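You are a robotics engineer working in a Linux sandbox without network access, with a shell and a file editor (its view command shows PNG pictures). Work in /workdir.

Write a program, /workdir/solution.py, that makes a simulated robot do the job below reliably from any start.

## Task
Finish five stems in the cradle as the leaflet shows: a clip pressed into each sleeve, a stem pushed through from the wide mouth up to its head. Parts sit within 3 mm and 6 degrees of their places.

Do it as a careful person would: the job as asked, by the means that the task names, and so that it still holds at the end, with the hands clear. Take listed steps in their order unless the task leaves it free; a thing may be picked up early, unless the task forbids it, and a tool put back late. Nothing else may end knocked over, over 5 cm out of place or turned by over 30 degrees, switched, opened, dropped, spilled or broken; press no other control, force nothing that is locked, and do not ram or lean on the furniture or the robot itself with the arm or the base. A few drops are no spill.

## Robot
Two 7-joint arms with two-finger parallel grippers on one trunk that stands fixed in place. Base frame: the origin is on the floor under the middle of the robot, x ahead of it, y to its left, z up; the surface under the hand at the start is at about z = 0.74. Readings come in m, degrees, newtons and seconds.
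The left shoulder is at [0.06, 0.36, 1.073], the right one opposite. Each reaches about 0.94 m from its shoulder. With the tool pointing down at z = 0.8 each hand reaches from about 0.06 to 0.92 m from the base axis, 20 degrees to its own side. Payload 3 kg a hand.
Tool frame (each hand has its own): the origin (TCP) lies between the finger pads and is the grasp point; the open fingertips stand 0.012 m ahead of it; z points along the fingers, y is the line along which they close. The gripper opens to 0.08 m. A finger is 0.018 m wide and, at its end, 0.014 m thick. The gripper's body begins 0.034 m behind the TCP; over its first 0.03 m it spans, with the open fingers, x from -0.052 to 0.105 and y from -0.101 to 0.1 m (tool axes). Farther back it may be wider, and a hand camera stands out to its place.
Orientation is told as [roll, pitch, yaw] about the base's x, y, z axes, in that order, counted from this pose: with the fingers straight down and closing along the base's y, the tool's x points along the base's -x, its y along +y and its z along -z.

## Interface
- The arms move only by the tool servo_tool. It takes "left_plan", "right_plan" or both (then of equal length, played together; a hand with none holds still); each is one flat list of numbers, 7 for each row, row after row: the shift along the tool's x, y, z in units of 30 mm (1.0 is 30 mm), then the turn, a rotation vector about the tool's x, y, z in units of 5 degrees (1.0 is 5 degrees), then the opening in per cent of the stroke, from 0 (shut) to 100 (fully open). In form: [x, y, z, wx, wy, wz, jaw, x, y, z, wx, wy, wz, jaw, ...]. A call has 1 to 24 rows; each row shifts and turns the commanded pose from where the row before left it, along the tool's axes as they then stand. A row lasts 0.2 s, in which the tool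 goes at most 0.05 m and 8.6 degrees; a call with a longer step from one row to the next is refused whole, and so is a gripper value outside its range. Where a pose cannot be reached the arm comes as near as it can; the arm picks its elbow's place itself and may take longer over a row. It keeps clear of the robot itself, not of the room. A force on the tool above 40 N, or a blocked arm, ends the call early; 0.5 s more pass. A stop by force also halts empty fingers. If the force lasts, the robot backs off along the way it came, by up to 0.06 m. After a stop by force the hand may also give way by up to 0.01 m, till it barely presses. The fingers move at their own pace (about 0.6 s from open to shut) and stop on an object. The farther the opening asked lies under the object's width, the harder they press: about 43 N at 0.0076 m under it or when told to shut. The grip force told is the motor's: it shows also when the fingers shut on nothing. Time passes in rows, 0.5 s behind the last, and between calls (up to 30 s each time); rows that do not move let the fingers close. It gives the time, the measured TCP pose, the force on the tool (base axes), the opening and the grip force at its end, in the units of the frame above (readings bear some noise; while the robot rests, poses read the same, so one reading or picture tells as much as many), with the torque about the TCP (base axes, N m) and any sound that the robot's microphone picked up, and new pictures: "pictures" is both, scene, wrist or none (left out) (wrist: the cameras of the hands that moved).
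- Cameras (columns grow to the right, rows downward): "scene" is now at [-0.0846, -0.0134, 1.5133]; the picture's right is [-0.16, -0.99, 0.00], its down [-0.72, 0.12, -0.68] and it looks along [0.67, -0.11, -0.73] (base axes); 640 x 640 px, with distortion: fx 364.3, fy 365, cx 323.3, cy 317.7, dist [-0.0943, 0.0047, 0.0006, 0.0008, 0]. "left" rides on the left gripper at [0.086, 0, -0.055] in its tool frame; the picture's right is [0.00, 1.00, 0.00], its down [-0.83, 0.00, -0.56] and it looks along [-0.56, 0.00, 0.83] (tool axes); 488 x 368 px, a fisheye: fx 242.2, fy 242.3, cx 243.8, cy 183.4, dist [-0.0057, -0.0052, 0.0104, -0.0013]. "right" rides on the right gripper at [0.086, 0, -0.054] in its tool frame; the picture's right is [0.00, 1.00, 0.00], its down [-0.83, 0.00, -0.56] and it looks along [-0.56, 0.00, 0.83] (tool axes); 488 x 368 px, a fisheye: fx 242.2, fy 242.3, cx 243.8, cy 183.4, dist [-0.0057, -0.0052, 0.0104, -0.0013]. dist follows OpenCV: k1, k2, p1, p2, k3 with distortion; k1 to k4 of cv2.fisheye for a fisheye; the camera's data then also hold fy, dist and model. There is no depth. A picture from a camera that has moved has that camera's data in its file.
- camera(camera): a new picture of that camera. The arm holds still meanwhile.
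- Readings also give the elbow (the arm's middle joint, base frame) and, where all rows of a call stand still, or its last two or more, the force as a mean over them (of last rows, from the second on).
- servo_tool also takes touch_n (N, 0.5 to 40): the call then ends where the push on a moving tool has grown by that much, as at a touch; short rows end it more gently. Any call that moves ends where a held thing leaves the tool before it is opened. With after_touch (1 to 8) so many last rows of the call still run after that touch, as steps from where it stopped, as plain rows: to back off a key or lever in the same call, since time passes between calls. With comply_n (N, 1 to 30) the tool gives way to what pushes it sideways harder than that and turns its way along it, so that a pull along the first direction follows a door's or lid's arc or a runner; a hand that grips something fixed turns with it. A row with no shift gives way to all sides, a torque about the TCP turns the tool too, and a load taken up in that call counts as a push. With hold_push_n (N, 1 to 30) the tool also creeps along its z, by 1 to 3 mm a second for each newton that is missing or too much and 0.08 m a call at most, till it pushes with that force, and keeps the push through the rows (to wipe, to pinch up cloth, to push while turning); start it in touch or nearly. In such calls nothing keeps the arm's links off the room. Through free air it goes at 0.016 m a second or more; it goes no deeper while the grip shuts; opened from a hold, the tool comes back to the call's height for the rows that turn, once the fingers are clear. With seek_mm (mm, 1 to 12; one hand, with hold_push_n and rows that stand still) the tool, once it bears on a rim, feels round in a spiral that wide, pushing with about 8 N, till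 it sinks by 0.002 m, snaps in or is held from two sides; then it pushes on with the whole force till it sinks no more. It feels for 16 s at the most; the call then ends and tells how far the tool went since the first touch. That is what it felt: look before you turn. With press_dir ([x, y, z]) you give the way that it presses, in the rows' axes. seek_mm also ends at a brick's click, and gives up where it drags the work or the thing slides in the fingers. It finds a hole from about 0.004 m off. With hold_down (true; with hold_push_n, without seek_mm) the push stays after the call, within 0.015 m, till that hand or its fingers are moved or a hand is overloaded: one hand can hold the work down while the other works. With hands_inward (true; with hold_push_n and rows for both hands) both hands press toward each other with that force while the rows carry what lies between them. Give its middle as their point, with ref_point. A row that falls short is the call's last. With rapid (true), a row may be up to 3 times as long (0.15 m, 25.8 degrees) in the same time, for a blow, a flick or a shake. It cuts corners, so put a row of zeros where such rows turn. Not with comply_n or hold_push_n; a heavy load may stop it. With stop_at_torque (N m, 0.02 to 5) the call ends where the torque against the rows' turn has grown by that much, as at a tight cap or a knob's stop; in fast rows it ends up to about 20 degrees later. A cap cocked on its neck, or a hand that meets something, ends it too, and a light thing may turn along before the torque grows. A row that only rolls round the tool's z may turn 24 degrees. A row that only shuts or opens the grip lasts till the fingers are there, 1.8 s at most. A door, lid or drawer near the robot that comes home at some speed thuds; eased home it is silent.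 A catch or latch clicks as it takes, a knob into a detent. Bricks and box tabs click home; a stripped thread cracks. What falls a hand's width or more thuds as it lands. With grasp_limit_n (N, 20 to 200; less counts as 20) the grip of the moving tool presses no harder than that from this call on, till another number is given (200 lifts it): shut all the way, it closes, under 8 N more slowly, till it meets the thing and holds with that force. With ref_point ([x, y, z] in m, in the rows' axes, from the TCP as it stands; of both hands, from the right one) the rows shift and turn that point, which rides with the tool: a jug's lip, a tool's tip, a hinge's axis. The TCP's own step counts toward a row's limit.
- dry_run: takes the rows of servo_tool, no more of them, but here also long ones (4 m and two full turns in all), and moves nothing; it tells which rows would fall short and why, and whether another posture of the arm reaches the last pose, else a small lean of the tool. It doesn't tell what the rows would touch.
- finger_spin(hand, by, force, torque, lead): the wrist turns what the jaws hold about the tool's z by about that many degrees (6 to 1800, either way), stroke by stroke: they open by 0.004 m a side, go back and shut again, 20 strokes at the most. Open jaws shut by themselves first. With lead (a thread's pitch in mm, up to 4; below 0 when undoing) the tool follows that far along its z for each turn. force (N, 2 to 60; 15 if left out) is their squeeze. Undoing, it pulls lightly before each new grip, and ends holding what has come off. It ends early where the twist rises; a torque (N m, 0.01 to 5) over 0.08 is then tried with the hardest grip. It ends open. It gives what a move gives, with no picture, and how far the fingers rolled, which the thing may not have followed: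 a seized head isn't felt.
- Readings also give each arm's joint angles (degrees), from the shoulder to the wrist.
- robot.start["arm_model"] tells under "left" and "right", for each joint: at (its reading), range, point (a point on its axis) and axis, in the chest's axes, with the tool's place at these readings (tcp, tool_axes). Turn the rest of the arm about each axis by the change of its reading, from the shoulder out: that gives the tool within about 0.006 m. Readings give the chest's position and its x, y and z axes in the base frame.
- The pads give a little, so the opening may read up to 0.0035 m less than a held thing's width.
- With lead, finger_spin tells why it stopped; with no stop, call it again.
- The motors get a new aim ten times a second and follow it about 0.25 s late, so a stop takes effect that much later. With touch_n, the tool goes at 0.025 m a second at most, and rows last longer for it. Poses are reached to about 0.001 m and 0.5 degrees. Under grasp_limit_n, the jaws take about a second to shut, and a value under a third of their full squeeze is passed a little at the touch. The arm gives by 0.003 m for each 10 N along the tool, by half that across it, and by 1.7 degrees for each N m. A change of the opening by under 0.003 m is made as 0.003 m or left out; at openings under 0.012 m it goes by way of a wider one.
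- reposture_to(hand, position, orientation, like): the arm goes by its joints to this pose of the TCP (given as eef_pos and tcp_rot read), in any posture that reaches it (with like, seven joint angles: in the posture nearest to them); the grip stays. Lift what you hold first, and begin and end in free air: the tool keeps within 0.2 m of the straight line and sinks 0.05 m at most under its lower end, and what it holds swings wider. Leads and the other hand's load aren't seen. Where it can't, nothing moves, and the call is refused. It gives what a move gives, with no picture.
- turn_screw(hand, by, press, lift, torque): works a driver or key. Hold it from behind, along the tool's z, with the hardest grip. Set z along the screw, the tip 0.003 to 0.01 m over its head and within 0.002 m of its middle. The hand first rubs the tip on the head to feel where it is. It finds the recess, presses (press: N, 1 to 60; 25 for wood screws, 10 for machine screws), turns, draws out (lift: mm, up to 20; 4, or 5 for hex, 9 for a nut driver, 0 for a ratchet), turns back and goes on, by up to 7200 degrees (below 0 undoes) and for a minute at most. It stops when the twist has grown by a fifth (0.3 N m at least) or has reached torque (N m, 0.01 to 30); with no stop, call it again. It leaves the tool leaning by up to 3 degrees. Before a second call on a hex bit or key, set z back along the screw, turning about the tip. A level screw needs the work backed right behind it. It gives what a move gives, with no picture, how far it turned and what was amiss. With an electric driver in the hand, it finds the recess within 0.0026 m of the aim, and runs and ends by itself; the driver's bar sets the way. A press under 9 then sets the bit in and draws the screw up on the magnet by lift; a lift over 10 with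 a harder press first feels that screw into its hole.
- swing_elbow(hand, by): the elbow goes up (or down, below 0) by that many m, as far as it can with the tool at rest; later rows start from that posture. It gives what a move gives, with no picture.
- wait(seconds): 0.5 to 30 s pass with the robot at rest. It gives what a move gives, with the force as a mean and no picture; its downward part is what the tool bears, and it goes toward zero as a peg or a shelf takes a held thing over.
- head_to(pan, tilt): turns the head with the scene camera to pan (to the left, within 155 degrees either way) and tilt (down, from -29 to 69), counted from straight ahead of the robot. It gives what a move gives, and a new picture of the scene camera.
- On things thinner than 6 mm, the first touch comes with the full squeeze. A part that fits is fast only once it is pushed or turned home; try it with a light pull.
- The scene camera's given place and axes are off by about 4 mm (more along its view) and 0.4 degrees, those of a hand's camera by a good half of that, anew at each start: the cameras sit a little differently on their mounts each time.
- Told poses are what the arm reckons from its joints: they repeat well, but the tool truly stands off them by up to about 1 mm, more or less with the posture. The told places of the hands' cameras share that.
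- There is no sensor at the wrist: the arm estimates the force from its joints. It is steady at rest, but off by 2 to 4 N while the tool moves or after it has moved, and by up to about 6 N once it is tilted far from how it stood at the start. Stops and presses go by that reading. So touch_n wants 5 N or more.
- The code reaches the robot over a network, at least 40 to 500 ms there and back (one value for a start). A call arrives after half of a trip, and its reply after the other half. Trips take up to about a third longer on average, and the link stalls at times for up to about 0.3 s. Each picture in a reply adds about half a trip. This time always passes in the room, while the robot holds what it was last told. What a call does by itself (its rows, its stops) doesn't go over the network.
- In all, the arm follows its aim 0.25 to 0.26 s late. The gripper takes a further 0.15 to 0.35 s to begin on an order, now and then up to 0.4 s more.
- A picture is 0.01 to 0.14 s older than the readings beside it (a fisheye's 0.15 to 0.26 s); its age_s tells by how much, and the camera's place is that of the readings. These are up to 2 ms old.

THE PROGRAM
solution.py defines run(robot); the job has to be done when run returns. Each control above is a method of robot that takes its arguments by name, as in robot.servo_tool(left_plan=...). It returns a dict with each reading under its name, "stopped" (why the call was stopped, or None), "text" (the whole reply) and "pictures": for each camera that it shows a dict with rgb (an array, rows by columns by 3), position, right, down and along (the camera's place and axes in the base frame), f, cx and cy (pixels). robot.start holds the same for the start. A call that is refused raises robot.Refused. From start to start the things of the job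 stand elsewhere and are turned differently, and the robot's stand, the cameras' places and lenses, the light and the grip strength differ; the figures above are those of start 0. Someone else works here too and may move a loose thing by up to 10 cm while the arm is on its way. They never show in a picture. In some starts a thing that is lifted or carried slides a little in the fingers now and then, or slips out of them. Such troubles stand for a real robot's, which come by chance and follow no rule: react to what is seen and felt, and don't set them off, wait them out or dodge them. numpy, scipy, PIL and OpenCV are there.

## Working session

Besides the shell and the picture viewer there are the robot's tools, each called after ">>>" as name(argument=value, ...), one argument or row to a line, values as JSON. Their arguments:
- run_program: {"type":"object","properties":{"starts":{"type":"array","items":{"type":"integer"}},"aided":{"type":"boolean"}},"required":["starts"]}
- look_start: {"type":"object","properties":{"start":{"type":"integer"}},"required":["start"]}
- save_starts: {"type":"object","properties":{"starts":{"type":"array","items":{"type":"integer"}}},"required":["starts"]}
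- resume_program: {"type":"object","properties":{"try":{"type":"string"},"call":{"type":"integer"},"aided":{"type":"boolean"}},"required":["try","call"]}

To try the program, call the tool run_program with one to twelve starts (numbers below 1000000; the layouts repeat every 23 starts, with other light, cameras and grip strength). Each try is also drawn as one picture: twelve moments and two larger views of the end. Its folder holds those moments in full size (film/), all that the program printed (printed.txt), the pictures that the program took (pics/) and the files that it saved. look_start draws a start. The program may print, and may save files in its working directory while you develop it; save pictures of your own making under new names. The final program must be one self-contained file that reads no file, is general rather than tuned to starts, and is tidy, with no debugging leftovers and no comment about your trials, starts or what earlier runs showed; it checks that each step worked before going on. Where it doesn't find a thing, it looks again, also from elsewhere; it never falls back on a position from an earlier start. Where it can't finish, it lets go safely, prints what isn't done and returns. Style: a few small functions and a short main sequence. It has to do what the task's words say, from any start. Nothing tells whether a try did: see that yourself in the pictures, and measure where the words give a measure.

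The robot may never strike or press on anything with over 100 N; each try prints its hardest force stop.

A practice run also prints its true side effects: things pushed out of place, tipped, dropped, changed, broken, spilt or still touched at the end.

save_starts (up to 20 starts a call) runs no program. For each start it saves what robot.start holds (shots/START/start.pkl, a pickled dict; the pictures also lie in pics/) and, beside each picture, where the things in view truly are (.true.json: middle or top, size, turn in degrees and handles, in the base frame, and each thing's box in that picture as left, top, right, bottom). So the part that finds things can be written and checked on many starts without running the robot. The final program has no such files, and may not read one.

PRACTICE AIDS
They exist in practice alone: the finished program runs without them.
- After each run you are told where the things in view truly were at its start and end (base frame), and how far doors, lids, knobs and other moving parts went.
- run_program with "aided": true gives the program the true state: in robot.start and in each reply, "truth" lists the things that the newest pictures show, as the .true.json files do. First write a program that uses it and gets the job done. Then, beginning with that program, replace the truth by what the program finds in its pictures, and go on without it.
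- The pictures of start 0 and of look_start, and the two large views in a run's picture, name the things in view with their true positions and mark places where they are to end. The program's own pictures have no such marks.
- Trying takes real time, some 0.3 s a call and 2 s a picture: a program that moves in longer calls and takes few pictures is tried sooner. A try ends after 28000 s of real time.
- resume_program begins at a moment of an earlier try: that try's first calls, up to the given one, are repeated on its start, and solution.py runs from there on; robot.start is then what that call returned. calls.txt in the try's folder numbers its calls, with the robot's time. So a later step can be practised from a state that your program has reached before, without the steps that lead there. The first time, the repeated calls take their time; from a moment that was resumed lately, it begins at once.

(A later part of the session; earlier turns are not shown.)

```bash
cd /workdir; ls; wc -l src/*; cat build.sh; cat mkresume.py; cat tmp/x_home.py; cat tmp/x_res.py | head -c 1500
```

```text
build.sh
calib_dev.py
calib_dev2.py
calib_dev3.py
crop.py
dev.py
e1.py
e2.py
e3.py
exp_head.py
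geo.py
lib0.py
lib1.py
mkcp.py
mkresume.py
mont.py
pics
raw.py
runs
shots
solution.py
src
start0
sub.py
t1.py
t10.py
t11.py
t12.py
t13.py
t14.py
t15.py
t16.py
t17.py
t18.py
t19.py
t2.py
t20.py
t21.py
t22.py
t23.py
t24.py
t25.py
t26.py
t27.py
t28.py
t29.py
t3.py
t30.py
t31.py
t32.py
t33.py
t34.py
t35.py
t36.py
t37.py
t38.py
t4.py
t40.py
t41.py
t42.py
t43.py
t44.py
t45.py
t46.py
t47.py
t48.py
t49.py
t5.py
t50.py
t51.py
t52.py
t53.py
t54.py
t55.py
t56.py
t6.py
t60.py
t61.py
t62.py
t63.py
t64.py
t65.py
t66.py
t67.py
t68.py
t69.py
t7.py
t70.py
t71.py
t72.py
t73.py
t74.py
t75.py
t75b.py
t76.py
t77.py
t78.py
t79.py
t8.py
t80.py
t81.py
t9.py
t90.py
t91.py
t92.py
t_cal.py
tmp
tv.py
up.py
   126 src/a_geometry.py
   140 src/b_vision.py
   127 src/base.py
   127 src/base_old.py
   402 src/c_find.py
   120 src/d_arms.py
   276 src/e_plan.py
   111 src/f_job.py
   257 src/g_steps.py
   314 src/h_stems.py
    40 src/i_main.py
    45 src/survey_exp.py
    17 src/x1.py
    14 src/x2.py
    11 src/x3.py
    19 src/x4.py
    35 src/x5.py
   146 src/z_dev.py
  2327 total
#!/bin/bash
# build.sh [dev files...]
cd /workdir; cat src/a_geometry.py src/b_vision.py src/c_find.py src/d_arms.py src/e_plan.py src/f_job.py $(ls src/g_*.py src/h_*.py src/i_*.py 2>/dev/null) "$@" > solution.py; python -c "import solution" && wc -l solution.py
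import sys
# mkresume.py run cp [extra file] -> tmp/x_res.py
run,cp=sys.argv[1:3]
open('tmp/x_res.py','w').write("CP='"+open(f'runs/{run}/cp_{cp}.txt').read()+"'\n"+(open(sys.argv[3]).read() if len(sys.argv)>3 else ''))
def assemble(rig):
    st = [s for s in rig.bench.stations if not s.stem][0]
    bring_home(rig, st, 5); say('home')
CP='eNrs2guQXXV9wPETQsARqNtWKT6gW/FBVeyqSDUE9oYcWGBJuEACSUjIbpJNNriEa7K8BPV25JHQnfFarxVlxm5ttT6mnXVarQ/KXqdOiw/s1lamTG29+BjFF+uLan3Q+9+E1ipEx/3P8T/nfO7MJzuZ7D17bn4395f5zr95+Bv2Pz5beLyyfdLUsvHR3dv3tje3Twq/O3z36JVj7anDJ8Z2TPa+7N21faw9vGTqcXvHr7p6YvvYnvbUsbuvvrJx/fO3bLtqz9jzr7x6YnLX6J49o9e3p47esmds21W7907uuXrbZPv17allC9/Znjpy9/YD3/L69nB2c3vVkq3tW9sXtU8aXjK89Ob2+FFTy7ZPXt8YC085bMdL2vv3HfjTpVNLVrTXrFlz3sO9x8Ivw9lke+v+Vcfd84ne4+g1tYWvN15Te1N4/H2r1u798dSyvbtHG3vbw4dPLWm0xx8/fkz4meNP+Mmf+Fu9a7woPJa+qrbw9d+btTvCNe577YFrHD563djeR3vy8NJbFp5+zo9O2LD5I3d9ZXDgH1+U3fm6+wfrzbd+7b6jG7MvOfaYM27s/f7i1/zVpXff9ZXZi4/6zkOr3n7D7LEr3vqx0dtvnP3W00+/bfD2icHXfvVpJ3QefnB24cct3TnaaA9lBx9TR+y9dtc1YxPtodqpTw539eapZZPX7to72R7qjP3Lwv1OLR3ddeUhXtyBC72qtvCl2zz49eCLO2J0986JR395B5++sfO9+2bXb+1kP/U4cLNXjF7bm+PU0dt675Q9o1saE6Pbxg5xsQ3fPOVxH//k2trrnrJz+d2bvjq7YmP+tIdeOdxZuNhRBy/yc/++T171tK9+7tSnDB64kfnBA79fPvimD/1x6wmv+Mrs6AvXDTznnS8aPKZ7cmv6e/fPPvL1wPc9Z/bg9w2Gn3p1740+fvjUsj27do5PtsePWHhvjR/52C/hkffbwt/9a67p/OT7bfxpw0vGj/8577Nv76u9eeFJD8wu3P/6/Qee+4xDveTBuVe854lLvzH4voduespLvn7t4G+sfcGTv/uiewcn8i8ed/7xk4OnHf/58ft6b6E//8zSP/zgyVcOvuW9a9/4glPuHez+9ciDH/7njbPP2/qRdzxv6TcW3mLjzx2qXfzthXsZf95Q7bk7Fh7jJw91Ru5beIuNP/+xX8Jn7z3mU9f/YF/tv570obd+6nXzs2+ZaNy/d+PBl/Dix37ekvBSmzsOvPuyUw5+zZoLz1sxXB8//bGf+636hpvqr1xXe//0pceMrrp3dt8Dd9zx4WevXnjXjOeH+mvb/c0N37iy/8LZM/71xZc//PCDgz985zc/tXprbfC2Ze/68U03fmX2TzefMDLy22fN/tmJH/jhrd+5f/a38wdecEvv60e//qNtrz6qPjv4D595b+/7DrxTxqaO2LZndPvEWO8dc+1j3+3wzcOff7hvX+2G/bse/O9NtQOvtP/Whb+hodm7fv/F
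```

```bash
cd /workdir; cat src/a_geometry.py src/b_vision.py
```

```text
import contextlib
import itertools
from dataclasses import dataclass, replace

import cv2
import numpy as np
from scipy.ndimage import distance_transform_edt, maximum_filter, minimum_filter
from scipy.spatial.transform import Rotation

UP = np.array([0.0, 0.0, 1.0])
FINGERS_DOWN = np.diag([-1.0, 1.0, -1.0])
TABLE, FRONT = 740.0, 565.0


# ---------------------------------------------------------------- geometry

def turn(axes, angles):
    return Rotation.from_euler(axes, angles, degrees=True).as_matrix()


def attitude(angles):
    """Tool axes for (yaw, lean, roll). A positive lean raises the camera's side of the hand."""
    return turn('ZXY', np.asarray(angles, float)[..., [0, 2, 1]]) @ FINGERS_DOWN


def angles_of(axes, rough_yaw):
    yaw, roll, lean = Rotation.from_matrix(axes @ FINGERS_DOWN).as_euler('ZXY', degrees=True)
    return np.array([rough_yaw + wrap(yaw - rough_yaw), lean, roll])


def unit(vector):
    return vector / np.linalg.norm(vector, axis=-1, keepdims=True)


def wrap(angle):
    return (angle + 180) % 360 - 180


def bearing(vector):
    return np.degrees(np.arctan2(vector[..., 1], vector[..., 0]))


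def heading(yaw):
    return np.stack([np.cos(np.radians(yaw)), np.sin(np.radians(yaw)), np.zeros_like(yaw)], axis=-1)


def apart(a, b):
    """The distance between places as seen from above."""
    return np.linalg.norm(np.subtract(a, b)[..., :2], axis=-1)


def grid(*ranges):
    """Every combination of the values, one in each row."""
    return np.array(list(itertools.product(*ranges)), float)


def rod(start, end, radius):
    """The corners of a cylinder along x."""
    ring = [heading(a)[:2] * radius for a in range(0, 360, 20)]
    return np.array([[x, y, z] for x in (start, end) for y, z in ring])


@dataclass(eq=False)
class Thing:
    """A part or fixture: where its origin is, where its x axis points, and how far that dips."""
    kind: str
    p: np.ndarray
    yaw: float
    score: float = 0.0
    dip: float = 0.0

    def at(self, points):
        return self.p + np.asarray(points, float) @ turn('ZY', [self.yaw, self.dip]).T

    def local(self, points):
        return (points - self.p) @ turn('ZY', [self.yaw, self.dip])


# ---------------------------------------------------------------- the parts and the cradle

SHAPES = {
    'sleeve': [rod(-34, -8, 8), rod(-8, 34, 7.4), grid((-5.5, 9.5), (-5.5, 5.5), (0, 8.5))]
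              + [grid((x - 0.9, x + 0.9), (-11.5, 11.5), (-1.5, 0.5)) for x in (-8.4, 10.6, 15.2)],
    'clip': [grid((-5.8, 5.8), (-3.8, 3.8), (-2.5, 2.5))],
    'clip face down': [grid((-5.8, 5.8), (-3.8, 3.8), (-2.5, 2.5))],
    'clip on its side': [grid((-5.8, 5.8), (-2.5, 2.5), (-3.8, 3.8))],
    'clip on its end': [grid((-3.8, 3.8), (-2.5, 2.5), (-5.8, 5.8))],
    'stem': [grid((0, 15), (-5.75, 5.75), (-4, 4)), rod(15, 26, 4), rod(26, 203, 3.25)],
    'shaft': [rod(-60, 60, 3.25)],
    'tip': [rod(0, 9, 2.7), rod(9, 15, 1.6), rod(15, 22, 2.5)],
    'bar': [grid((-90, 90), (-18, 18), (0, 5)), grid((-90, 90), (-5, 5), (0, 12))],
}
SHAPES['sleeve on its left'] = SHAPES['sleeve on its right'] = SHAPES['sleeve astray'] = SHAPES['sleeve']
TIP_SWING = np.vstack([rod(203, 204, 3.25), grid([226], (-8, 8), (-3, 3))])
STRIP, SEAT_PITCH = (38.0, 112.5), 45
CRADLE_BLOCKS = [((-116, 116), (-41, 149), 8), ((-113, 113), (-38, 38), 23), ((-113, 113), (112.5, 132), 27)]
SEAT_BLOCKS = [((-38, 38), (-7.5, 7.5), -5.5), ((-33, -22), (-13.5, 13.5), 2.5), ((22, 33), (-13.5, 13.5), 2.5)]
REST_HEIGHT, BLOCK, SEAT_HEIGHT, POSTS = TABLE + np.array([15, 23, 35.5, 38])
MAP_X, MAP_Y = np.arange(400, 1060), np.arange(-660, 700)


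def on_block(part):
    return part.p[2] > TABLE + 30


def pocket_of(sleeve):
    return Thing('clip', sleeve.at([1.9, 0, 10]), sleeve.yaw)


def stem_in(sleeve, short=0, higher=0):
    """A stem on a sleeve's axis, short of home by so much."""
    return Thing('stem', sleeve.at([-49.5 - short, 0, higher]), sleeve.yaw)


@dataclass(eq=False)
class Station:
    """A seat of the cradle, and what has been put together in it."""
    seat: Thing
    sleeve: Thing = None
    clip: bool = False
    stem: bool = False

    def parts(self):
        if not self.sleeve:
            return []
        return [self.sleeve] + [pocket_of(self.sleeve)] * self.clip + [stem_in(self.sleeve)] * self.stem


# ---------------------------------------------------------------- pictures

PAD_BIAS = np.array([3.05, -0.03, -2.01])


def finger_solids(gap):
    """Pads and links of both fingers, in the tool's axes."""
    sections = [(12, 0, 14), (-6, 0, 15), (-20, 12, 28), (-34, 12, 28)]
    rings = [grid((-9, 9), (gap / 2 + inner, gap / 2 + outer), [z]) for z, inner, outer in sections]
    return [np.vstack(pair) * [1, side, 1] for pair in zip(rings, rings[1:]) for side in (1, -1)]


def sample(image, pixels):
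    flat = np.asarray(pixels, np.float32).reshape(-1, pixels.shape[-2], 2)
    values = [cv2.remap(image, flat[first:first + 30000], None, cv2.INTER_LINEAR, borderMode=cv2.BORDER_REPLICATE)
              for first in range(0, len(flat), 30000)]
    return np.concatenate(values).reshape(pixels.shape[:-1] + image.shape[2:])


def blur(image, sigma):
    return cv2.GaussianBlur(image, (0, 0), sigma)


def camera_pose(picture):
    return np.array(picture['position']) * 1000, np.array([picture[key] for key in ('right', 'down', 'along')])


class View:
    """A hand camera's picture, with the pose of the hand that took it."""

    def __init__(self, picture, hand, tcp):
        self.picture, self.hand, self.tcp, self.gap = picture, hand, tcp, hand.gap
        self.axes = camera_pose(picture)[1]
        self.tool_axes = self.axes.T @ hand.camera_axes
        self.place = tcp + self.tool_axes @ hand.camera_place
        self.focal = np.array([picture['f'], picture['fy']])
        self.centre = np.array([picture['cx'], picture['cy']])
        self.lens = np.r_[picture['dist'][::-1], 1.0]
        self.colour = np.log(blur(picture['rgb'].astype(np.float32), 0.5) + 10)
        self.light = self.colour.max(axis=2)
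        self.warmth = self.colour[..., 0] - self.colour[..., 2]
        self.unblack = self.light + 0.6 * np.abs(self.warmth - 0.1)
        self.unlike_stem = -self.colour[..., 1] - np.minimum(self.colour[..., 1] - self.colour[..., 0], 0)
        self.free = self.free_of_hand()

    def project(self, points):
        d = (points - self.place) @ self.axes.T
        radius = np.hypot(d[..., 0], d[..., 1]) + 1e-9
        angle = np.arctan2(radius, d[..., 2])
        scale = angle * np.polyval(self.lens, angle ** 2) / radius
        return d[..., :2] * scale[..., None] * self.focal + self.centre

    def meet(self, point, origin, normal=UP):
        """Where the camera's ray through the point meets a plane."""
        return self.place + (point - self.place) * ((origin - self.place) @ normal) / ((point - self.place) @ normal)

    def from_tool(self, points):
        return self.tcp + points @ self.tool_axes.T

    def free_of_hand(self):
        mask = np.zeros(self.light.shape, np.uint8)
        cv2.circle(mask, self.centre.astype(int).tolist(), int(self.focal[0]), 1, -1)
        mask[[0, -1]] = 0
        body = [grid((-21, 21), (y, y + 20), (-34, -60)) for y in range(-100, 100, 20)]
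        for solid in finger_solids(self.gap) + body:
            hull = cv2.convexHull(self.project(self.from_tool(solid)).round().astype(np.int32))
            cv2.fillConvexPoly(mask, hull, 0)
        return cv2.erode(mask, np.ones((3, 3)))

    def shows(self, points):
        return sample(self.free, self.project(points)) > 0

    def outline(self, solids, spacing):
        """Visible points on the outline of convex solids, and the outward normals in the picture."""
        pixels = [self.project(solid).astype(np.float32) for solid in solids]
        hulls = [cv2.convexHull(corners, returnPoints=False).ravel() for corners in pixels]
        points, normals = [], []
        for solid, corners, hull in zip(solids, pixels, hulls):
            for a, b in zip(hull, np.roll(hull, -1)):
                count = max(round(np.linalg.norm(solid[b] - solid[a]) / spacing), 1)
                along = corners[b] - corners[a]
                if np.linalg.norm(along) > 0.8:
                    points += list(solid[a] + np.outer((np.arange(count) + 0.5) / count, solid[b] - solid[a]))
                    normals += [np.array([along[1], -along[0]]) / np.linalg.norm(along)] * count
        points, normals = np.array(points), np.array(normals)
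        beside = self.project(points) + normals
        keep = self.shows(points)
        for corners, hull in zip(pixels, hulls):
            keep &= [cv2.pointPolygonTest(corners[hull], pixel, False) < 0 for pixel in beside.tolist()]
        return points[keep], normals[keep]

    def align(self, image, points, normals, motions, reach):
        """How far along each motion the edges fit the image's outward rises best, and how well."""
        if len(points) < 6:
            return np.zeros(len(motions)), 0.0
        motions = np.array([np.broadcast_to(motion, points.shape) for motion in motions])
        per_pixel = 1 / np.linalg.norm(self.project(points + motions) - self.project(points), axis=2).mean(axis=1)
        counts = np.ceil(np.divide(reach, 1.5 * per_pixel))
        stages = [(grid(*[np.arange(-n, n + 1) for n in counts]) * 1.5, 1.2, 1.8)]
        stages += [(grid(*[range(-2, 3) if n else [0] for n in counts]) * step, 0.6, 1.1) for step in (0.6, 0.25, 0.1)]
        best = np.zeros(len(motions))
        for steps, sigma, width in stages:
            trials, smooth = best + steps * per_pixel, blur(image, sigma)
            pixels = self.project(points + np.tensordot(trials, motions, 1))
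            rise = sample(smooth, pixels + normals * width) - sample(smooth, pixels - normals * width)
            scores = np.tanh(rise / 0.6).mean(axis=1)
            best = trials[scores.argmax()]
        return best, scores.max()

    def slide(self, image, thing, points, normals, reach):
        """The thing, shifted and turned on its level to where its edges fit best."""
        motions = [heading(thing.yaw), heading(thing.yaw + 90), np.cross(UP, points - thing.p) * np.pi / 180]
        (x, y, spin), score = self.align(image, points, normals, motions, reach)
        return replace(thing, p=thing.at([x, y, 0]), yaw=wrap(thing.yaw + spin), score=score)

    def fit(self, thing, reach, image=None):
        """Fits the outline of a thing that is lower in the image than its ground: by default, blacker."""
        solids = [thing.at(solid) for solid in SHAPES[thing.kind]]
        return self.slide(self.unblack if image is None else image, thing, *self.outline(solids, 1.0), reach)


def camera_offset(view):
    """How far the camera sits from its given place, from the edges of the open pads."""
    points, outward = [], []
    for side in (1, -1):
        edges = [((8, 8.1, -5), (7.9, 8.1, 9.9), (0, 1, 0)), ((-8, 6.9, -5), (8, 6.7, -5), (0, 1, 0)),
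                 ((-8, 1, -5), (-8, 6.9, -5), (0, 0, -1)), ((7.9, 2, 9.9), (7.9, 8.1, 9.9), (0, 0, 1))]
        for start, end, away in edges:
            line = (np.linspace(start, end, 16)[2:-2] + [0, view.gap / 2, 0]) * [1, side, 1]
            pixels = view.project(view.from_tool(line))
            normal = np.gradient(pixels, axis=0)[:, ::-1] * [1, -1]
            beyond = view.project(view.from_tool(line + np.multiply(away, [1, side, 1]) * 0.1)) - pixels
            normal *= np.sign((normal * beyond).sum(axis=1, keepdims=True))
            points.append(line + PAD_BIAS)
            outward.append(normal / np.linalg.norm(normal, axis=1, keepdims=True))
    shift, score = view.align(view.light, view.from_tool(np.vstack(points)), np.vstack(outward),
                              view.tool_axes.T, [7, 6, 7])
    return -shift, score
```

```bash
cd /workdir; cat src/c_find.py
```

```text
# ---------------------------------------------------------------- finding things

def level(xs, ys, z):
    return np.stack(np.broadcast_arrays(xs[:, None], ys[None, :], z), axis=-1).astype(float)


def from_above(view, image, places):
    """The image's values at these places, and which of them the camera sees steeply enough."""
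    pixels = view.project(places)
    steep = apart(places, view.place) < 1.3 * (view.place[2] - places[..., 2])
    return sample(image, pixels), (sample(view.free, pixels) > 0) & steep


def around(view, z):
    return level(*[np.arange(middle - 240, middle + 240, 2.0) for middle in view.place[:2]], z)


def shifted(image, by):
    return cv2.warpAffine(image, np.float32([[1, 0, -by[1]], [0, 1, -by[0]]]), image.shape[::-1],
                          borderMode=cv2.BORDER_REPLICATE)


def peaks(strength, valid, spacing, least):
    found = np.argwhere((strength == maximum_filter(strength, spacing)) & (strength > least) & valid)
    return sorted(map(tuple, found), key=lambda cell: -strength[cell])


def dark_lines(image, length, flank, step, of_flanks=np.min):
    """For each cell: how much darker than its flanks a line through it is, and its direction."""
    yaws, answers = np.arange(0, 180, step), []
    for yaw in yaws:
        kernel = np.zeros((length + 1, length + 1), np.uint8)
        ends = [(8 * length * (1 + side * heading(yaw)[1::-1])).astype(int).tolist() for side in (1, -1)]
        cv2.line(kernel, *ends, 255, 1, cv2.LINE_AA, 4)
        line = cv2.filter2D(image, -1, kernel / kernel.sum())
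        answers.append(of_flanks([shifted(line, heading(yaw + side) * flank) for side in (90, -90)], axis=0) - line)
    return np.max(answers, axis=0), yaws[np.argmax(answers, axis=0)]


def dark_spots(image, radius):
    """For each cell: how much darker it is than most of a ring round it."""
    ring = np.sort([shifted(image, heading(yaw) * radius) for yaw in np.arange(0, 360, 22.5)], axis=0)
    return ring[2] - image


def darkness(view, z):
    """The picture laid out on a level: places, their light and tint, and which of them the camera sees well."""
    places = around(view, z)
    image, valid = from_above(view, blur(view.unblack, 1.0), places)
    tint = 1.5 * np.maximum(np.abs(from_above(view, blur(view.warmth, 1.0), places)[0] - 0.1) - 0.2, 0)
    return places, image, tint, minimum_filter(valid, 5)


def share_of_views(views, warmth):
    """The cells of the table's map that most views show to be cooler in colour than this."""
    cool, seen = 0, 0
    for view in views:
        image, valid = from_above(view, view.warmth, level(MAP_X, MAP_Y, TABLE + 4))
        cool, seen = cool + (valid & (image < warmth)), seen + valid
    return cv2.morphologyEx(np.uint8(cool > 0.4 * seen), cv2.MORPH_CLOSE, np.ones((7, 7)))


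def spot_cradle(views):
    """The cradle's rough place, from the broad blue strip between its seats and its rest bar."""
    blue = cv2.morphologyEx(share_of_views(views, -0.2), cv2.MORPH_OPEN, np.ones((25, 25)))
    for contour in cv2.findContours(blue, cv2.RETR_EXTERNAL, cv2.CHAIN_APPROX_NONE)[0]:
        (column, row), sides, angle = cv2.minAreaRect(contour)
        if 200 < max(sides) < 260 and 48 < min(sides) < 120:
            strip = Thing('cradle', np.array([MAP_X[0] + row, MAP_Y[0] + column, TABLE]), (45 - angle) % 90 - 45)
            return replace(strip, p=strip.at([0, -np.mean(STRIP), 0]))
    return None


def fit_cradle(view, cradle):
    """Fits the edges of the blue strip; the camera has to be above the strip."""
    for reach in ([10, 12, 3], [2, 2, 1]):
        strip = cradle.at(grid((-116, 116), STRIP, [8]))
        cradle = view.slide(view.warmth, cradle, *view.outline([strip], 3.0), reach)
    return cradle


def block_shift(view, cradle):
    """How far along the seats this picture shows their block to be from where the cradle is thought to stand."""
    points, normals = view.outline([cradle.at(grid((-113, 113), (-37.6, 38.9), [27]))], 1.0)
    x, y, _ = cradle.local(points).T
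    near, across = (abs(x - cradle.local(view.place)[0]) < 80) & (abs(x) < 112), heading(cradle.yaw + 90)
    image = np.abs(view.warmth - 0.1) - 0.7 * view.colour.min(axis=2)
    (shift, _), score = view.align(image, points[near], normals[near], [across, np.outer(np.sign(y[near]), across)], [4, 1])
    return across * shift * (score > 0.15)


def fit_stem(view, stem, reach, sleeve=None):
    """Fits a stem's outline, save what a sleeve hides; the head's edges are taken closer together, so that they count."""
    points, normals = view.outline([stem.at(solid) for solid in SHAPES['stem']], 0.7)
    keep = (stem.local(points)[:, 0] < 27) | (np.arange(len(points)) % 6 == 0)
    if sleeve:
        keep &= np.abs(sleeve.local(points)[:, 0] - 2) > 38
    return view.slide(view.unlike_stem, stem, points[keep], normals[keep], reach)


def paler(view, stem):
    """Whether what was fitted is of a stem's pale yellow, which the wooden rails of the rest are not."""
    red, green, _ = np.median(sample(view.colour, view.project(stem.at(level(np.arange(30, 150, 4), np.array([-12, 0, 12]), 0)))), axis=0).T
    return (green - red)[1] - (green - red)[::2].min() > 0.14


def fit_tip(view, shaft):
    """The white tip that is hinged to the end of a shaft."""
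    hinge, tips = Thing('tip', shaft.at([63, 0, 0]), shaft.yaw), []
    for bend in range(-84, 85, 12):
        solids = [replace(hinge, yaw=hinge.yaw + bend).at(solid) for solid in SHAPES['tip']]
        tip = view.slide(view.warmth - view.colour[..., 2], hinge, *view.outline(solids, 1.0), [12, 0, 8])
        tips.append(replace(tip, yaw=tip.yaw + bend))
    return max(tips, key=score_of)


def find_stems(view, least=0.57):
    """The stems that lie on the table or on their rest; a stem's origin is the back of its head."""
    places = around(view, REST_HEIGHT)
    dim, valid = from_above(view, blur(view.unlike_stem, 1.0), places)
    yellow = np.abs(from_above(view, blur(view.warmth, 1.0), places)[0] - 0.42) < 0.28
    strength, yaws = dark_lines(np.where(valid, dim, np.median(dim)), 70, 4, 2.5)
    stems = []
    for cell in peaks(strength, valid & yellow, 9, 0.35):
        if not any(covers(stem, places[cell]) for stem in stems):
            line = view.fit(Thing('shaft', places[cell], yaws[cell]), [0, 3, 3], view.unlike_stem)
            ways = [Thing('stem', line.at([-105 * side, 0, 0]), line.yaw + 90 - 90 * side) for side in (1, -1)]
            stem = fit_stem(view, max((fit_stem(view, way, [70, 0, 0]) for way in ways), key=score_of), [3, 2, 1])
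            if stem.score > least and view.shows(stem.at(grid((-5, 20, 60), [0], [0]))).all() and paler(view, stem):
                stems.append(stem)
    return stems


def roll_of(view, stem):
    """By how many eighths of a turn a stem is rolled to its left, from where the dark slot in its head shows."""
    facing = round((90 - bearing(stem.local(view.place)[1:])) / 45)
    contrasts = {facing + 2: 0.15}
    for eighths in (facing - 1, facing, facing + 1):
        face = level(np.arange(1, 10), np.array([-3.75, -1, 0, 1, 3.75]), 3.5) @ turn('x', -45 * eighths).T
        dark = sample(view.unlike_stem, view.project(stem.at(face))).mean(axis=0)
        contrasts[eighths] = dark[1:-1].mean() - max(dark[0], dark[-1])
    return max(contrasts, key=contrasts.get) % 4


def fit_sleeve(view, sleeve):
    rough = view.fit(sleeve, [14, 5, 10])
    return max((view.fit(replace(rough, yaw=rough.yaw + flip), [3, 2, 4]) for flip in (0, 180)), key=score_of)


def perched(above, side, sleeve):
    """A sleeve that may lie on something, at the height and dip that best fit a picture from above and one from a side."""
    def fitted(z, dip):
        seen = above.fit(replace(sleeve, p=above.meet(sleeve.p, z * UP), dip=dip), [8, 2, 4])
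        return replace(seen, score=(seen.score + side.fit(seen, [2, 1, 1]).score) / 2)

    flat = fitted(sleeve.p[2], 0)
    if flat.score < 0.62:
        best = max((fitted(z, dip) for z, dip in grid(TABLE + np.arange(8, 57, 4), range(-36, 37, 9))), key=score_of)
        if best.score > flat.score + 0.04:
            return replace(best, kind='sleeve astray')
    return replace(flat, kind='sleeve astray') if on_block(flat) and flat.kind != 'sleeve' else flat


def rolled_over(view, sleeve):
    """The side (1 is its left) at which a picture from above shows a sleeve's pocket sticking out; 0 if it is on top."""
    barrel = np.median(sample(view.unblack, view.project(sleeve.at(grid((-16, -14, -12, 19, 21), range(-5, 6), [5])))))
    light = sample(view.unblack, view.project(sleeve.at(level(np.arange(-1, 6), np.array([-12, -8.3, 8.3, 12]), 5)))).mean(axis=0)
    return (light[[1, 2]] - barrel < 0.3 * (light[[0, 3]] - barrel)) @ [-1, 1]


def read_sleeve(view, sleeve, clipped):
    """A sleeve as a picture from straight above shows it: upright, an empty pocket is a dark hole; else it bulges at one side."""
    def light(xs, ys, image=view.light, z=7):
        return sample(image, view.project(sleeve.at(level(np.array(xs), np.array(ys), z)))).mean(axis=0)

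    across, edge = np.arange(-3.5, 3.6), np.arange(5, 13.1, 0.5)
    hole = light([-7, -6, -5, 12, 13, 14], across) - light(range(-2, 7), across)
    if min(hole[:4].mean(), hole[4:].mean()) > 0.03 if not clipped else not rolled_over(view, sleeve):
        return sleeve
    own, bulges = np.median(light(range(-20, 26), across, view.unblack)), []
    for side in (1, -1):
        rows = [light(xs, side * edge, view.unblack, 5) for xs in (range(-2, 7), np.r_[-17:-11, 18:24])]
        pocket, barrel = [np.clip((row[-3:].mean() - row) / max(row[-3:].mean() - own, 0.2), -0.2, 1.3).sum() for row in rows]
        bulges.append(pocket - barrel)
    return replace(sleeve, kind='sleeve on its ' + ('left', 'right')[np.argmax(bulges)])


def find_bar(view):
    """The white bar that may lie before the cradle, in a list."""
    places = around(view, TABLE + 4)
    image, valid = from_above(view, view.warmth, places)
    strength, yaws = dark_lines(blur(image, 3.0), 80, 13, 6)
    bars = [view.fit(Thing('bar', places[cell] * [1, 1, 0] + TABLE * UP, yaws[cell]), [24, 6, 4], view.warmth)
            for cell in peaks(strength, valid & (np.abs(image - 0.1) < 0.3), 31, 0.25)]
    return sorted([bar for bar in bars if bar.score > 0.3], key=score_of)[-1:]


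def cover(view, image, clip):
    """The area of a clip's top, weighed by what the image shows there."""
    x, y, z = SHAPES[clip.kind][0].max(axis=0)
    return sample(image, view.project(clip.at(level(np.linspace(-x, x, 25)[1::2], np.linspace(-y, y, 17)[1::2], z)))).mean() * x * y


def fit_clip(view, seen):
    """The shape and pose that best cover the grey patch at which a clip is seen in a close picture."""
    middle, ring = view.project(seen.at(grid(range(-2, 3), range(-2, 3), [2]))), view.project(seen.p + 8.5 * heading(np.arange(0, 360, 10)))
    warmth = np.median(sample(view.warmth, middle))
    tint = np.abs(view.warmth - warmth)
    edges = tint + np.maximum(view.light, np.percentile(sample(view.light, middle), 60) - 0.1)
    fits = [max((view.fit(Thing(kind, seen.p + rise * UP, yaw), [2.5, 2.5, 15], edges) for yaw in range(0, 180, 30)), key=score_of)
            for kind, rise in (('clip face down', 0), ('clip on its side', 1.3), ('clip on its end', 3.3))]
    unlike = blur(tint + view.light / 6, 0.7)
    own, ground = np.percentile(sample(unlike, middle), 60), np.percentile(sample(unlike, ring), 40)
    grey = np.float32(np.clip((own + ground - 2 * unlike) / max(ground - own, 0.07), -1, 1))
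    clip = view.fit(max(fits, key=lambda fit: cover(view, grey, fit)), [0.7, 0.7, 4], edges)
    return clip if abs(warmth - 0.1) < 0.27 else replace(clip, score=0)


def read_clip(view, seen):
    """A clip as a close picture shows it. Its roller shines beyond a dark gap; face up, it has a recess behind that."""
    def light(xs, ys):
        return sample(view.light, view.project(clip.at(level(np.array(xs), np.array(ys), 2)))).mean(axis=1)

    clip, inner, across = fit_clip(view, seen), np.arange(0.5, 2.1, 0.5), np.arange(-1.5, 1.6, 0.5)
    if clip.kind != 'clip face down':
        return clip
    ahead, behind = [light(way * (inner + 2.25), across).mean() - light(way * inner, across).min() for way in (1, -1)]
    clip.yaw = wrap(clip.yaw + 180 * (behind > ahead))
    rim = (light([-5, -4.5, -4], across).mean() + light(range(-3, 1), [-3, 3]).mean()) / 2
    return replace(clip, kind='clip') if rim - light(range(-3, 0), across).mean() > 0.11 else clip


def covers(part, p):
    corners = np.vstack(SHAPES[part.kind])[:, :2]
    return ((corners.min(axis=0) - 5 < part.local(p)[:2]) & (part.local(p)[:2] < corners.max(axis=0) + 5)).all()


def score_of(thing):
    return thing.score


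def cell_of(points):
    return (np.clip(points[..., 0] - MAP_X[0] + 0.5, 0, len(MAP_X) - 1).astype(int),
            np.clip(points[..., 1] - MAP_Y[0] + 0.5, 0, len(MAP_Y) - 1).astype(int))


def paint(heights, corners):
    """Raises a height map to the top of a convex solid."""
    hull = cv2.convexHull(np.int32(cell_of(corners)[::-1]).T.copy())
    mask = cv2.fillConvexPoly(np.zeros(heights.shape, np.uint8), hull, 1)
    heights[mask > 0] = np.maximum(heights[mask > 0], corners[:, 2].max())


class Bench:
    """What is known of the table: the cradle and its stations, the leaflet behind it and the loose things."""

    def __init__(self):
        self.cradle, self.stations, self.things, self.setbacks = None, [], [], []
        self.fixed = np.full((len(MAP_X), len(MAP_Y)), TABLE, np.float32)
        self.leaflet = self.fixed + np.float32(60 + 1.75 * np.maximum(MAP_X - 900, 0))[:, None]
        self.in_the_way = self.fixed.copy()

    def furnish(self, cradle, bars, views):
        """Maps the cradle, the bar, the rest under the stems, and the leaflet."""
        self.cradle, stems = cradle, self.loose('stem')
        self.stations = [Station(Thing('sleeve', cradle.at([k * SEAT_PITCH, 0, SEAT_HEIGHT - TABLE]), cradle.yaw + 90))
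                         for k in (2, 1, 0, -1, -2)]
        for thing, blocks in [(cradle, CRADLE_BLOCKS)] + [(station.seat, SEAT_BLOCKS) for station in self.stations]:
            for xs, ys, top in blocks:
                paint(self.fixed, thing.at(grid(xs, ys, [top])))
        for bar, solid in itertools.product(bars, SHAPES['bar']):
            paint(self.fixed, bar.at(solid))
        if stems:
            middle = Thing('rest', np.median([stem.p for stem in stems], axis=0), np.median([stem.yaw for stem in stems]))
            paint(self.fixed, middle.at(grid((55, 175), (-95, 95), [-3])))
        tall = np.where(self.fixed > TABLE + 12, self.fixed, 0)
        for station, solid in itertools.product(self.stations, SHAPES['sleeve'] + [grid((-10, 18), (-12, 12), [1])]):
            paint(tall, station.seat.at(solid))
        self.in_the_way = maximum_filter(tall, 5)
        pale = share_of_views(views, 0.36) * (maximum_filter(self.fixed, 15) == TABLE)
        pale[MAP_X < cradle.p[0] + 90] = 0
        behind = np.maximum.accumulate(cv2.morphologyEx(pale, cv2.MORPH_OPEN, np.ones((31, 61))), axis=0)
        behind[MAP_X > cradle.p[0] + 200] = 1
        self.leaflet = np.float32(TABLE + 1.75 * np.cumsum(maximum_filter(behind, (9, 21)), axis=0))

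    def seated(self):
        return [part for station in self.stations for part in station.parts()]

    def all_seated(self):
        return all(station.sleeve for station in self.stations)

    def clipped_astray(self):
        return any(station.clip and not station.sleeve for station in self.stations)

    def seat_in(self, view, station):
        """A station's seat, where this picture shows it."""
        return replace(station.seat, p=station.seat.p + block_shift(view, self.cradle))

    def sleeve_in(self, view, station, play):
        """The sleeve that the picture shows lying the right way round between the lips of a seat, if any."""
        seat = self.seat_in(view, station)
        sleeve, reversed_ = [view.fit(replace(seat, yaw=seat.yaw + flip), [8, 5, 6]) for flip in (0, 180)]
        off = np.abs(np.r_[seat.local(sleeve.p)[:2], wrap(sleeve.yaw - seat.yaw)])
        return sleeve if sleeve.score > max(0.4, reversed_.score) and (off < [play, 3, 4]).all() else None

    def floor(self, points):
        return self.fixed[cell_of(points)]

    def on_table(self, points):
        x, y = np.moveaxis(self.cradle.local(points)[..., :2], -1, 0)
        return (self.leaflet[cell_of(points)] == TABLE) & (x > -240) & (y > -420) & (y < 480)

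    def open_to(self, view, points):
        """Which points are on the table, and not hidden by the cradle or what is seated in it."""
        rays = [points + (view.place - points) * rise / (view.place[2] - points[..., 2:]) for rise in range(0, 40, 5)]
        return np.all([self.in_the_way[cell_of(ray)] < ray[..., 2] for ray in rays], axis=0) & self.on_table(points)

    def resting(self, view, kind, p, yaw):
        """The part that is seen in the direction of p, lying on whatever is there."""
        return Thing(kind, view.meet(p, min(self.floor(p) - SHAPES[kind][0][:, 2].min(), SEAT_HEIGHT) * UP), yaw)

    def sleeves(self, view):
        """The loose sleeves that a picture from above shows: the blacker one is, the less its outline has to fit."""
        places, image, tint, valid = darkness(view, BLOCK)
        ground, known, found = np.median(image[valid]), self.seated(), []
        strength, yaws = dark_lines(blur(np.clip((image + tint - ground) * valid, -1.3, -0.5), 1.0), 30, 7, 10, np.mean)

        def new(sleeve):
            return self.on_table(sleeve.p) and not any(covers(other, view.meet(sleeve.p, other.p)) for other in known + found)

        rough = [self.resting(view, 'sleeve', places[cell], yaws[cell]) for cell in peaks(strength, valid, 7, 0.3)]
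        for sleeve in sorted([fit_sleeve(view, sleeve) for sleeve in rough if new(sleeve)], key=score_of, reverse=True):
            body = sample(view.unblack, view.project(sleeve.at(grid(range(-30, 31, 3), (-5, 0, 5), [5]))))
            if new(sleeve) and sleeve.score > max(0.25, 0.85 - (ground - np.percentile(body, 70)) / 2):
                found.append(sleeve)
        return found

    def dark_parts(self, view):
        """The loose sleeves and clips that a picture from above shows."""
        found = [] if self.all_seated() else self.sleeves(view)
        for z in (TABLE + 5, BLOCK + 2.5):
            places, image, tint, valid = darkness(view, z)
            valid &= self.open_to(view, places) & ((np.abs(self.cradle.local(places)[..., :2]) < [109, 35]).all(axis=-1) | (z < BLOCK))
            if z > BLOCK and valid.any():
                image[~valid] = np.median(image[valid])
            strength = dark_spots(blur(image, 0.7), 5.5) - tint
            for cell in peaks(strength, valid, 7, 0.55):
                clip = replace(self.resting(view, 'clip', places[cell], 0), score=strength[cell] / 2.5)
                if not any(covers(other, clip.p) for other in found):
                    found.append(clip)
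        return found

    def stems(self, view, least=0.57):
        """The loose stems that a picture from above shows; away from their rest, they lie on the table."""
        stems = [stem for stem in find_stems(view, least)
                 if (np.abs(self.cradle.local(stem.at([100, 0, 0]))[:2] - [0, 75]) > [130, 95]).any()]
        return [stem if self.floor(stem.at([110, 0, 0])) > TABLE else replace(stem, p=view.meet(stem.p, (TABLE + 4) * UP))
                for stem in stems]

    def loose(self, kind):
        return [thing for thing in self.things if thing.kind.startswith(kind)]

    def doubt(self, part):
        """How often something has been tried in vain where the part lies."""
        return sum(apart(place, part.p) < 15 for place in self.setbacks)

    def in_a_gap(self, part):
        return 'clip' in part.kind and (np.abs(self.cradle.local(part.p)[:2] - [11, 0]) < [101, STRIP[0]]).all()

    def on_uneven_ground(self, sleeve):
        return 'sleeve' in sleeve.kind and np.ptp(self.floor(sleeve.at(grid(range(-34, 35, 4), (-8, 8), [0])))) > 0

    def promise(self, part):
        return part.score + self.on_uneven_ground(part) - 0.4 * self.doubt(part)

    def note(self, sightings):
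        """Each sighting takes the place of what was thought to lie there."""
        if self.all_seated():
            self.things = [thing for thing in self.things if 'sleeve' not in thing.kind]
        for new in sorted(sightings, key=score_of):
            middle = new.at(np.vstack(SHAPES[new.kind]).mean(axis=0))
            self.things = [old for old in self.things if old.kind[:4] != new.kind[:4] or not covers(old, middle)] + [new]
        self.things = [thing for thing in self.things if thing.kind != 'clip'
                       or not any(covers(sleeve, thing.p) for sleeve in self.loose('sleeve'))]

    def heights(self, without=None):
        """The height of everything that a hand could run into."""
        heights = np.maximum(self.fixed, self.leaflet)
        for thing in self.things + self.seated():
            for solid in (SHAPES[thing.kind] + [TIP_SWING] * (thing.kind == 'stem')) * (thing is not without):
                paint(heights, thing.at(solid))
        return heights

    def free_spots(self, part):
        """Places on the table with room to set this part down and take it again."""
        spots = grid(np.arange(570, 780, 20), self.cradle.p[1] + np.arange(-120, 390, 20), [TABLE])
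        room = distance_transform_edt(self.heights(part) == TABLE)[cell_of(spots)]
        spots, room = spots[room > 22 + SHAPES[part.kind][0].max()], room[room > 22 + SHAPES[part.kind][0].max()]
        effort = apart(spots, [600, 100, 0]) - 4 * np.minimum(room, 60)
        return spots[np.argsort(effort)] - SHAPES[part.kind][0][:, 2].min() * UP
```

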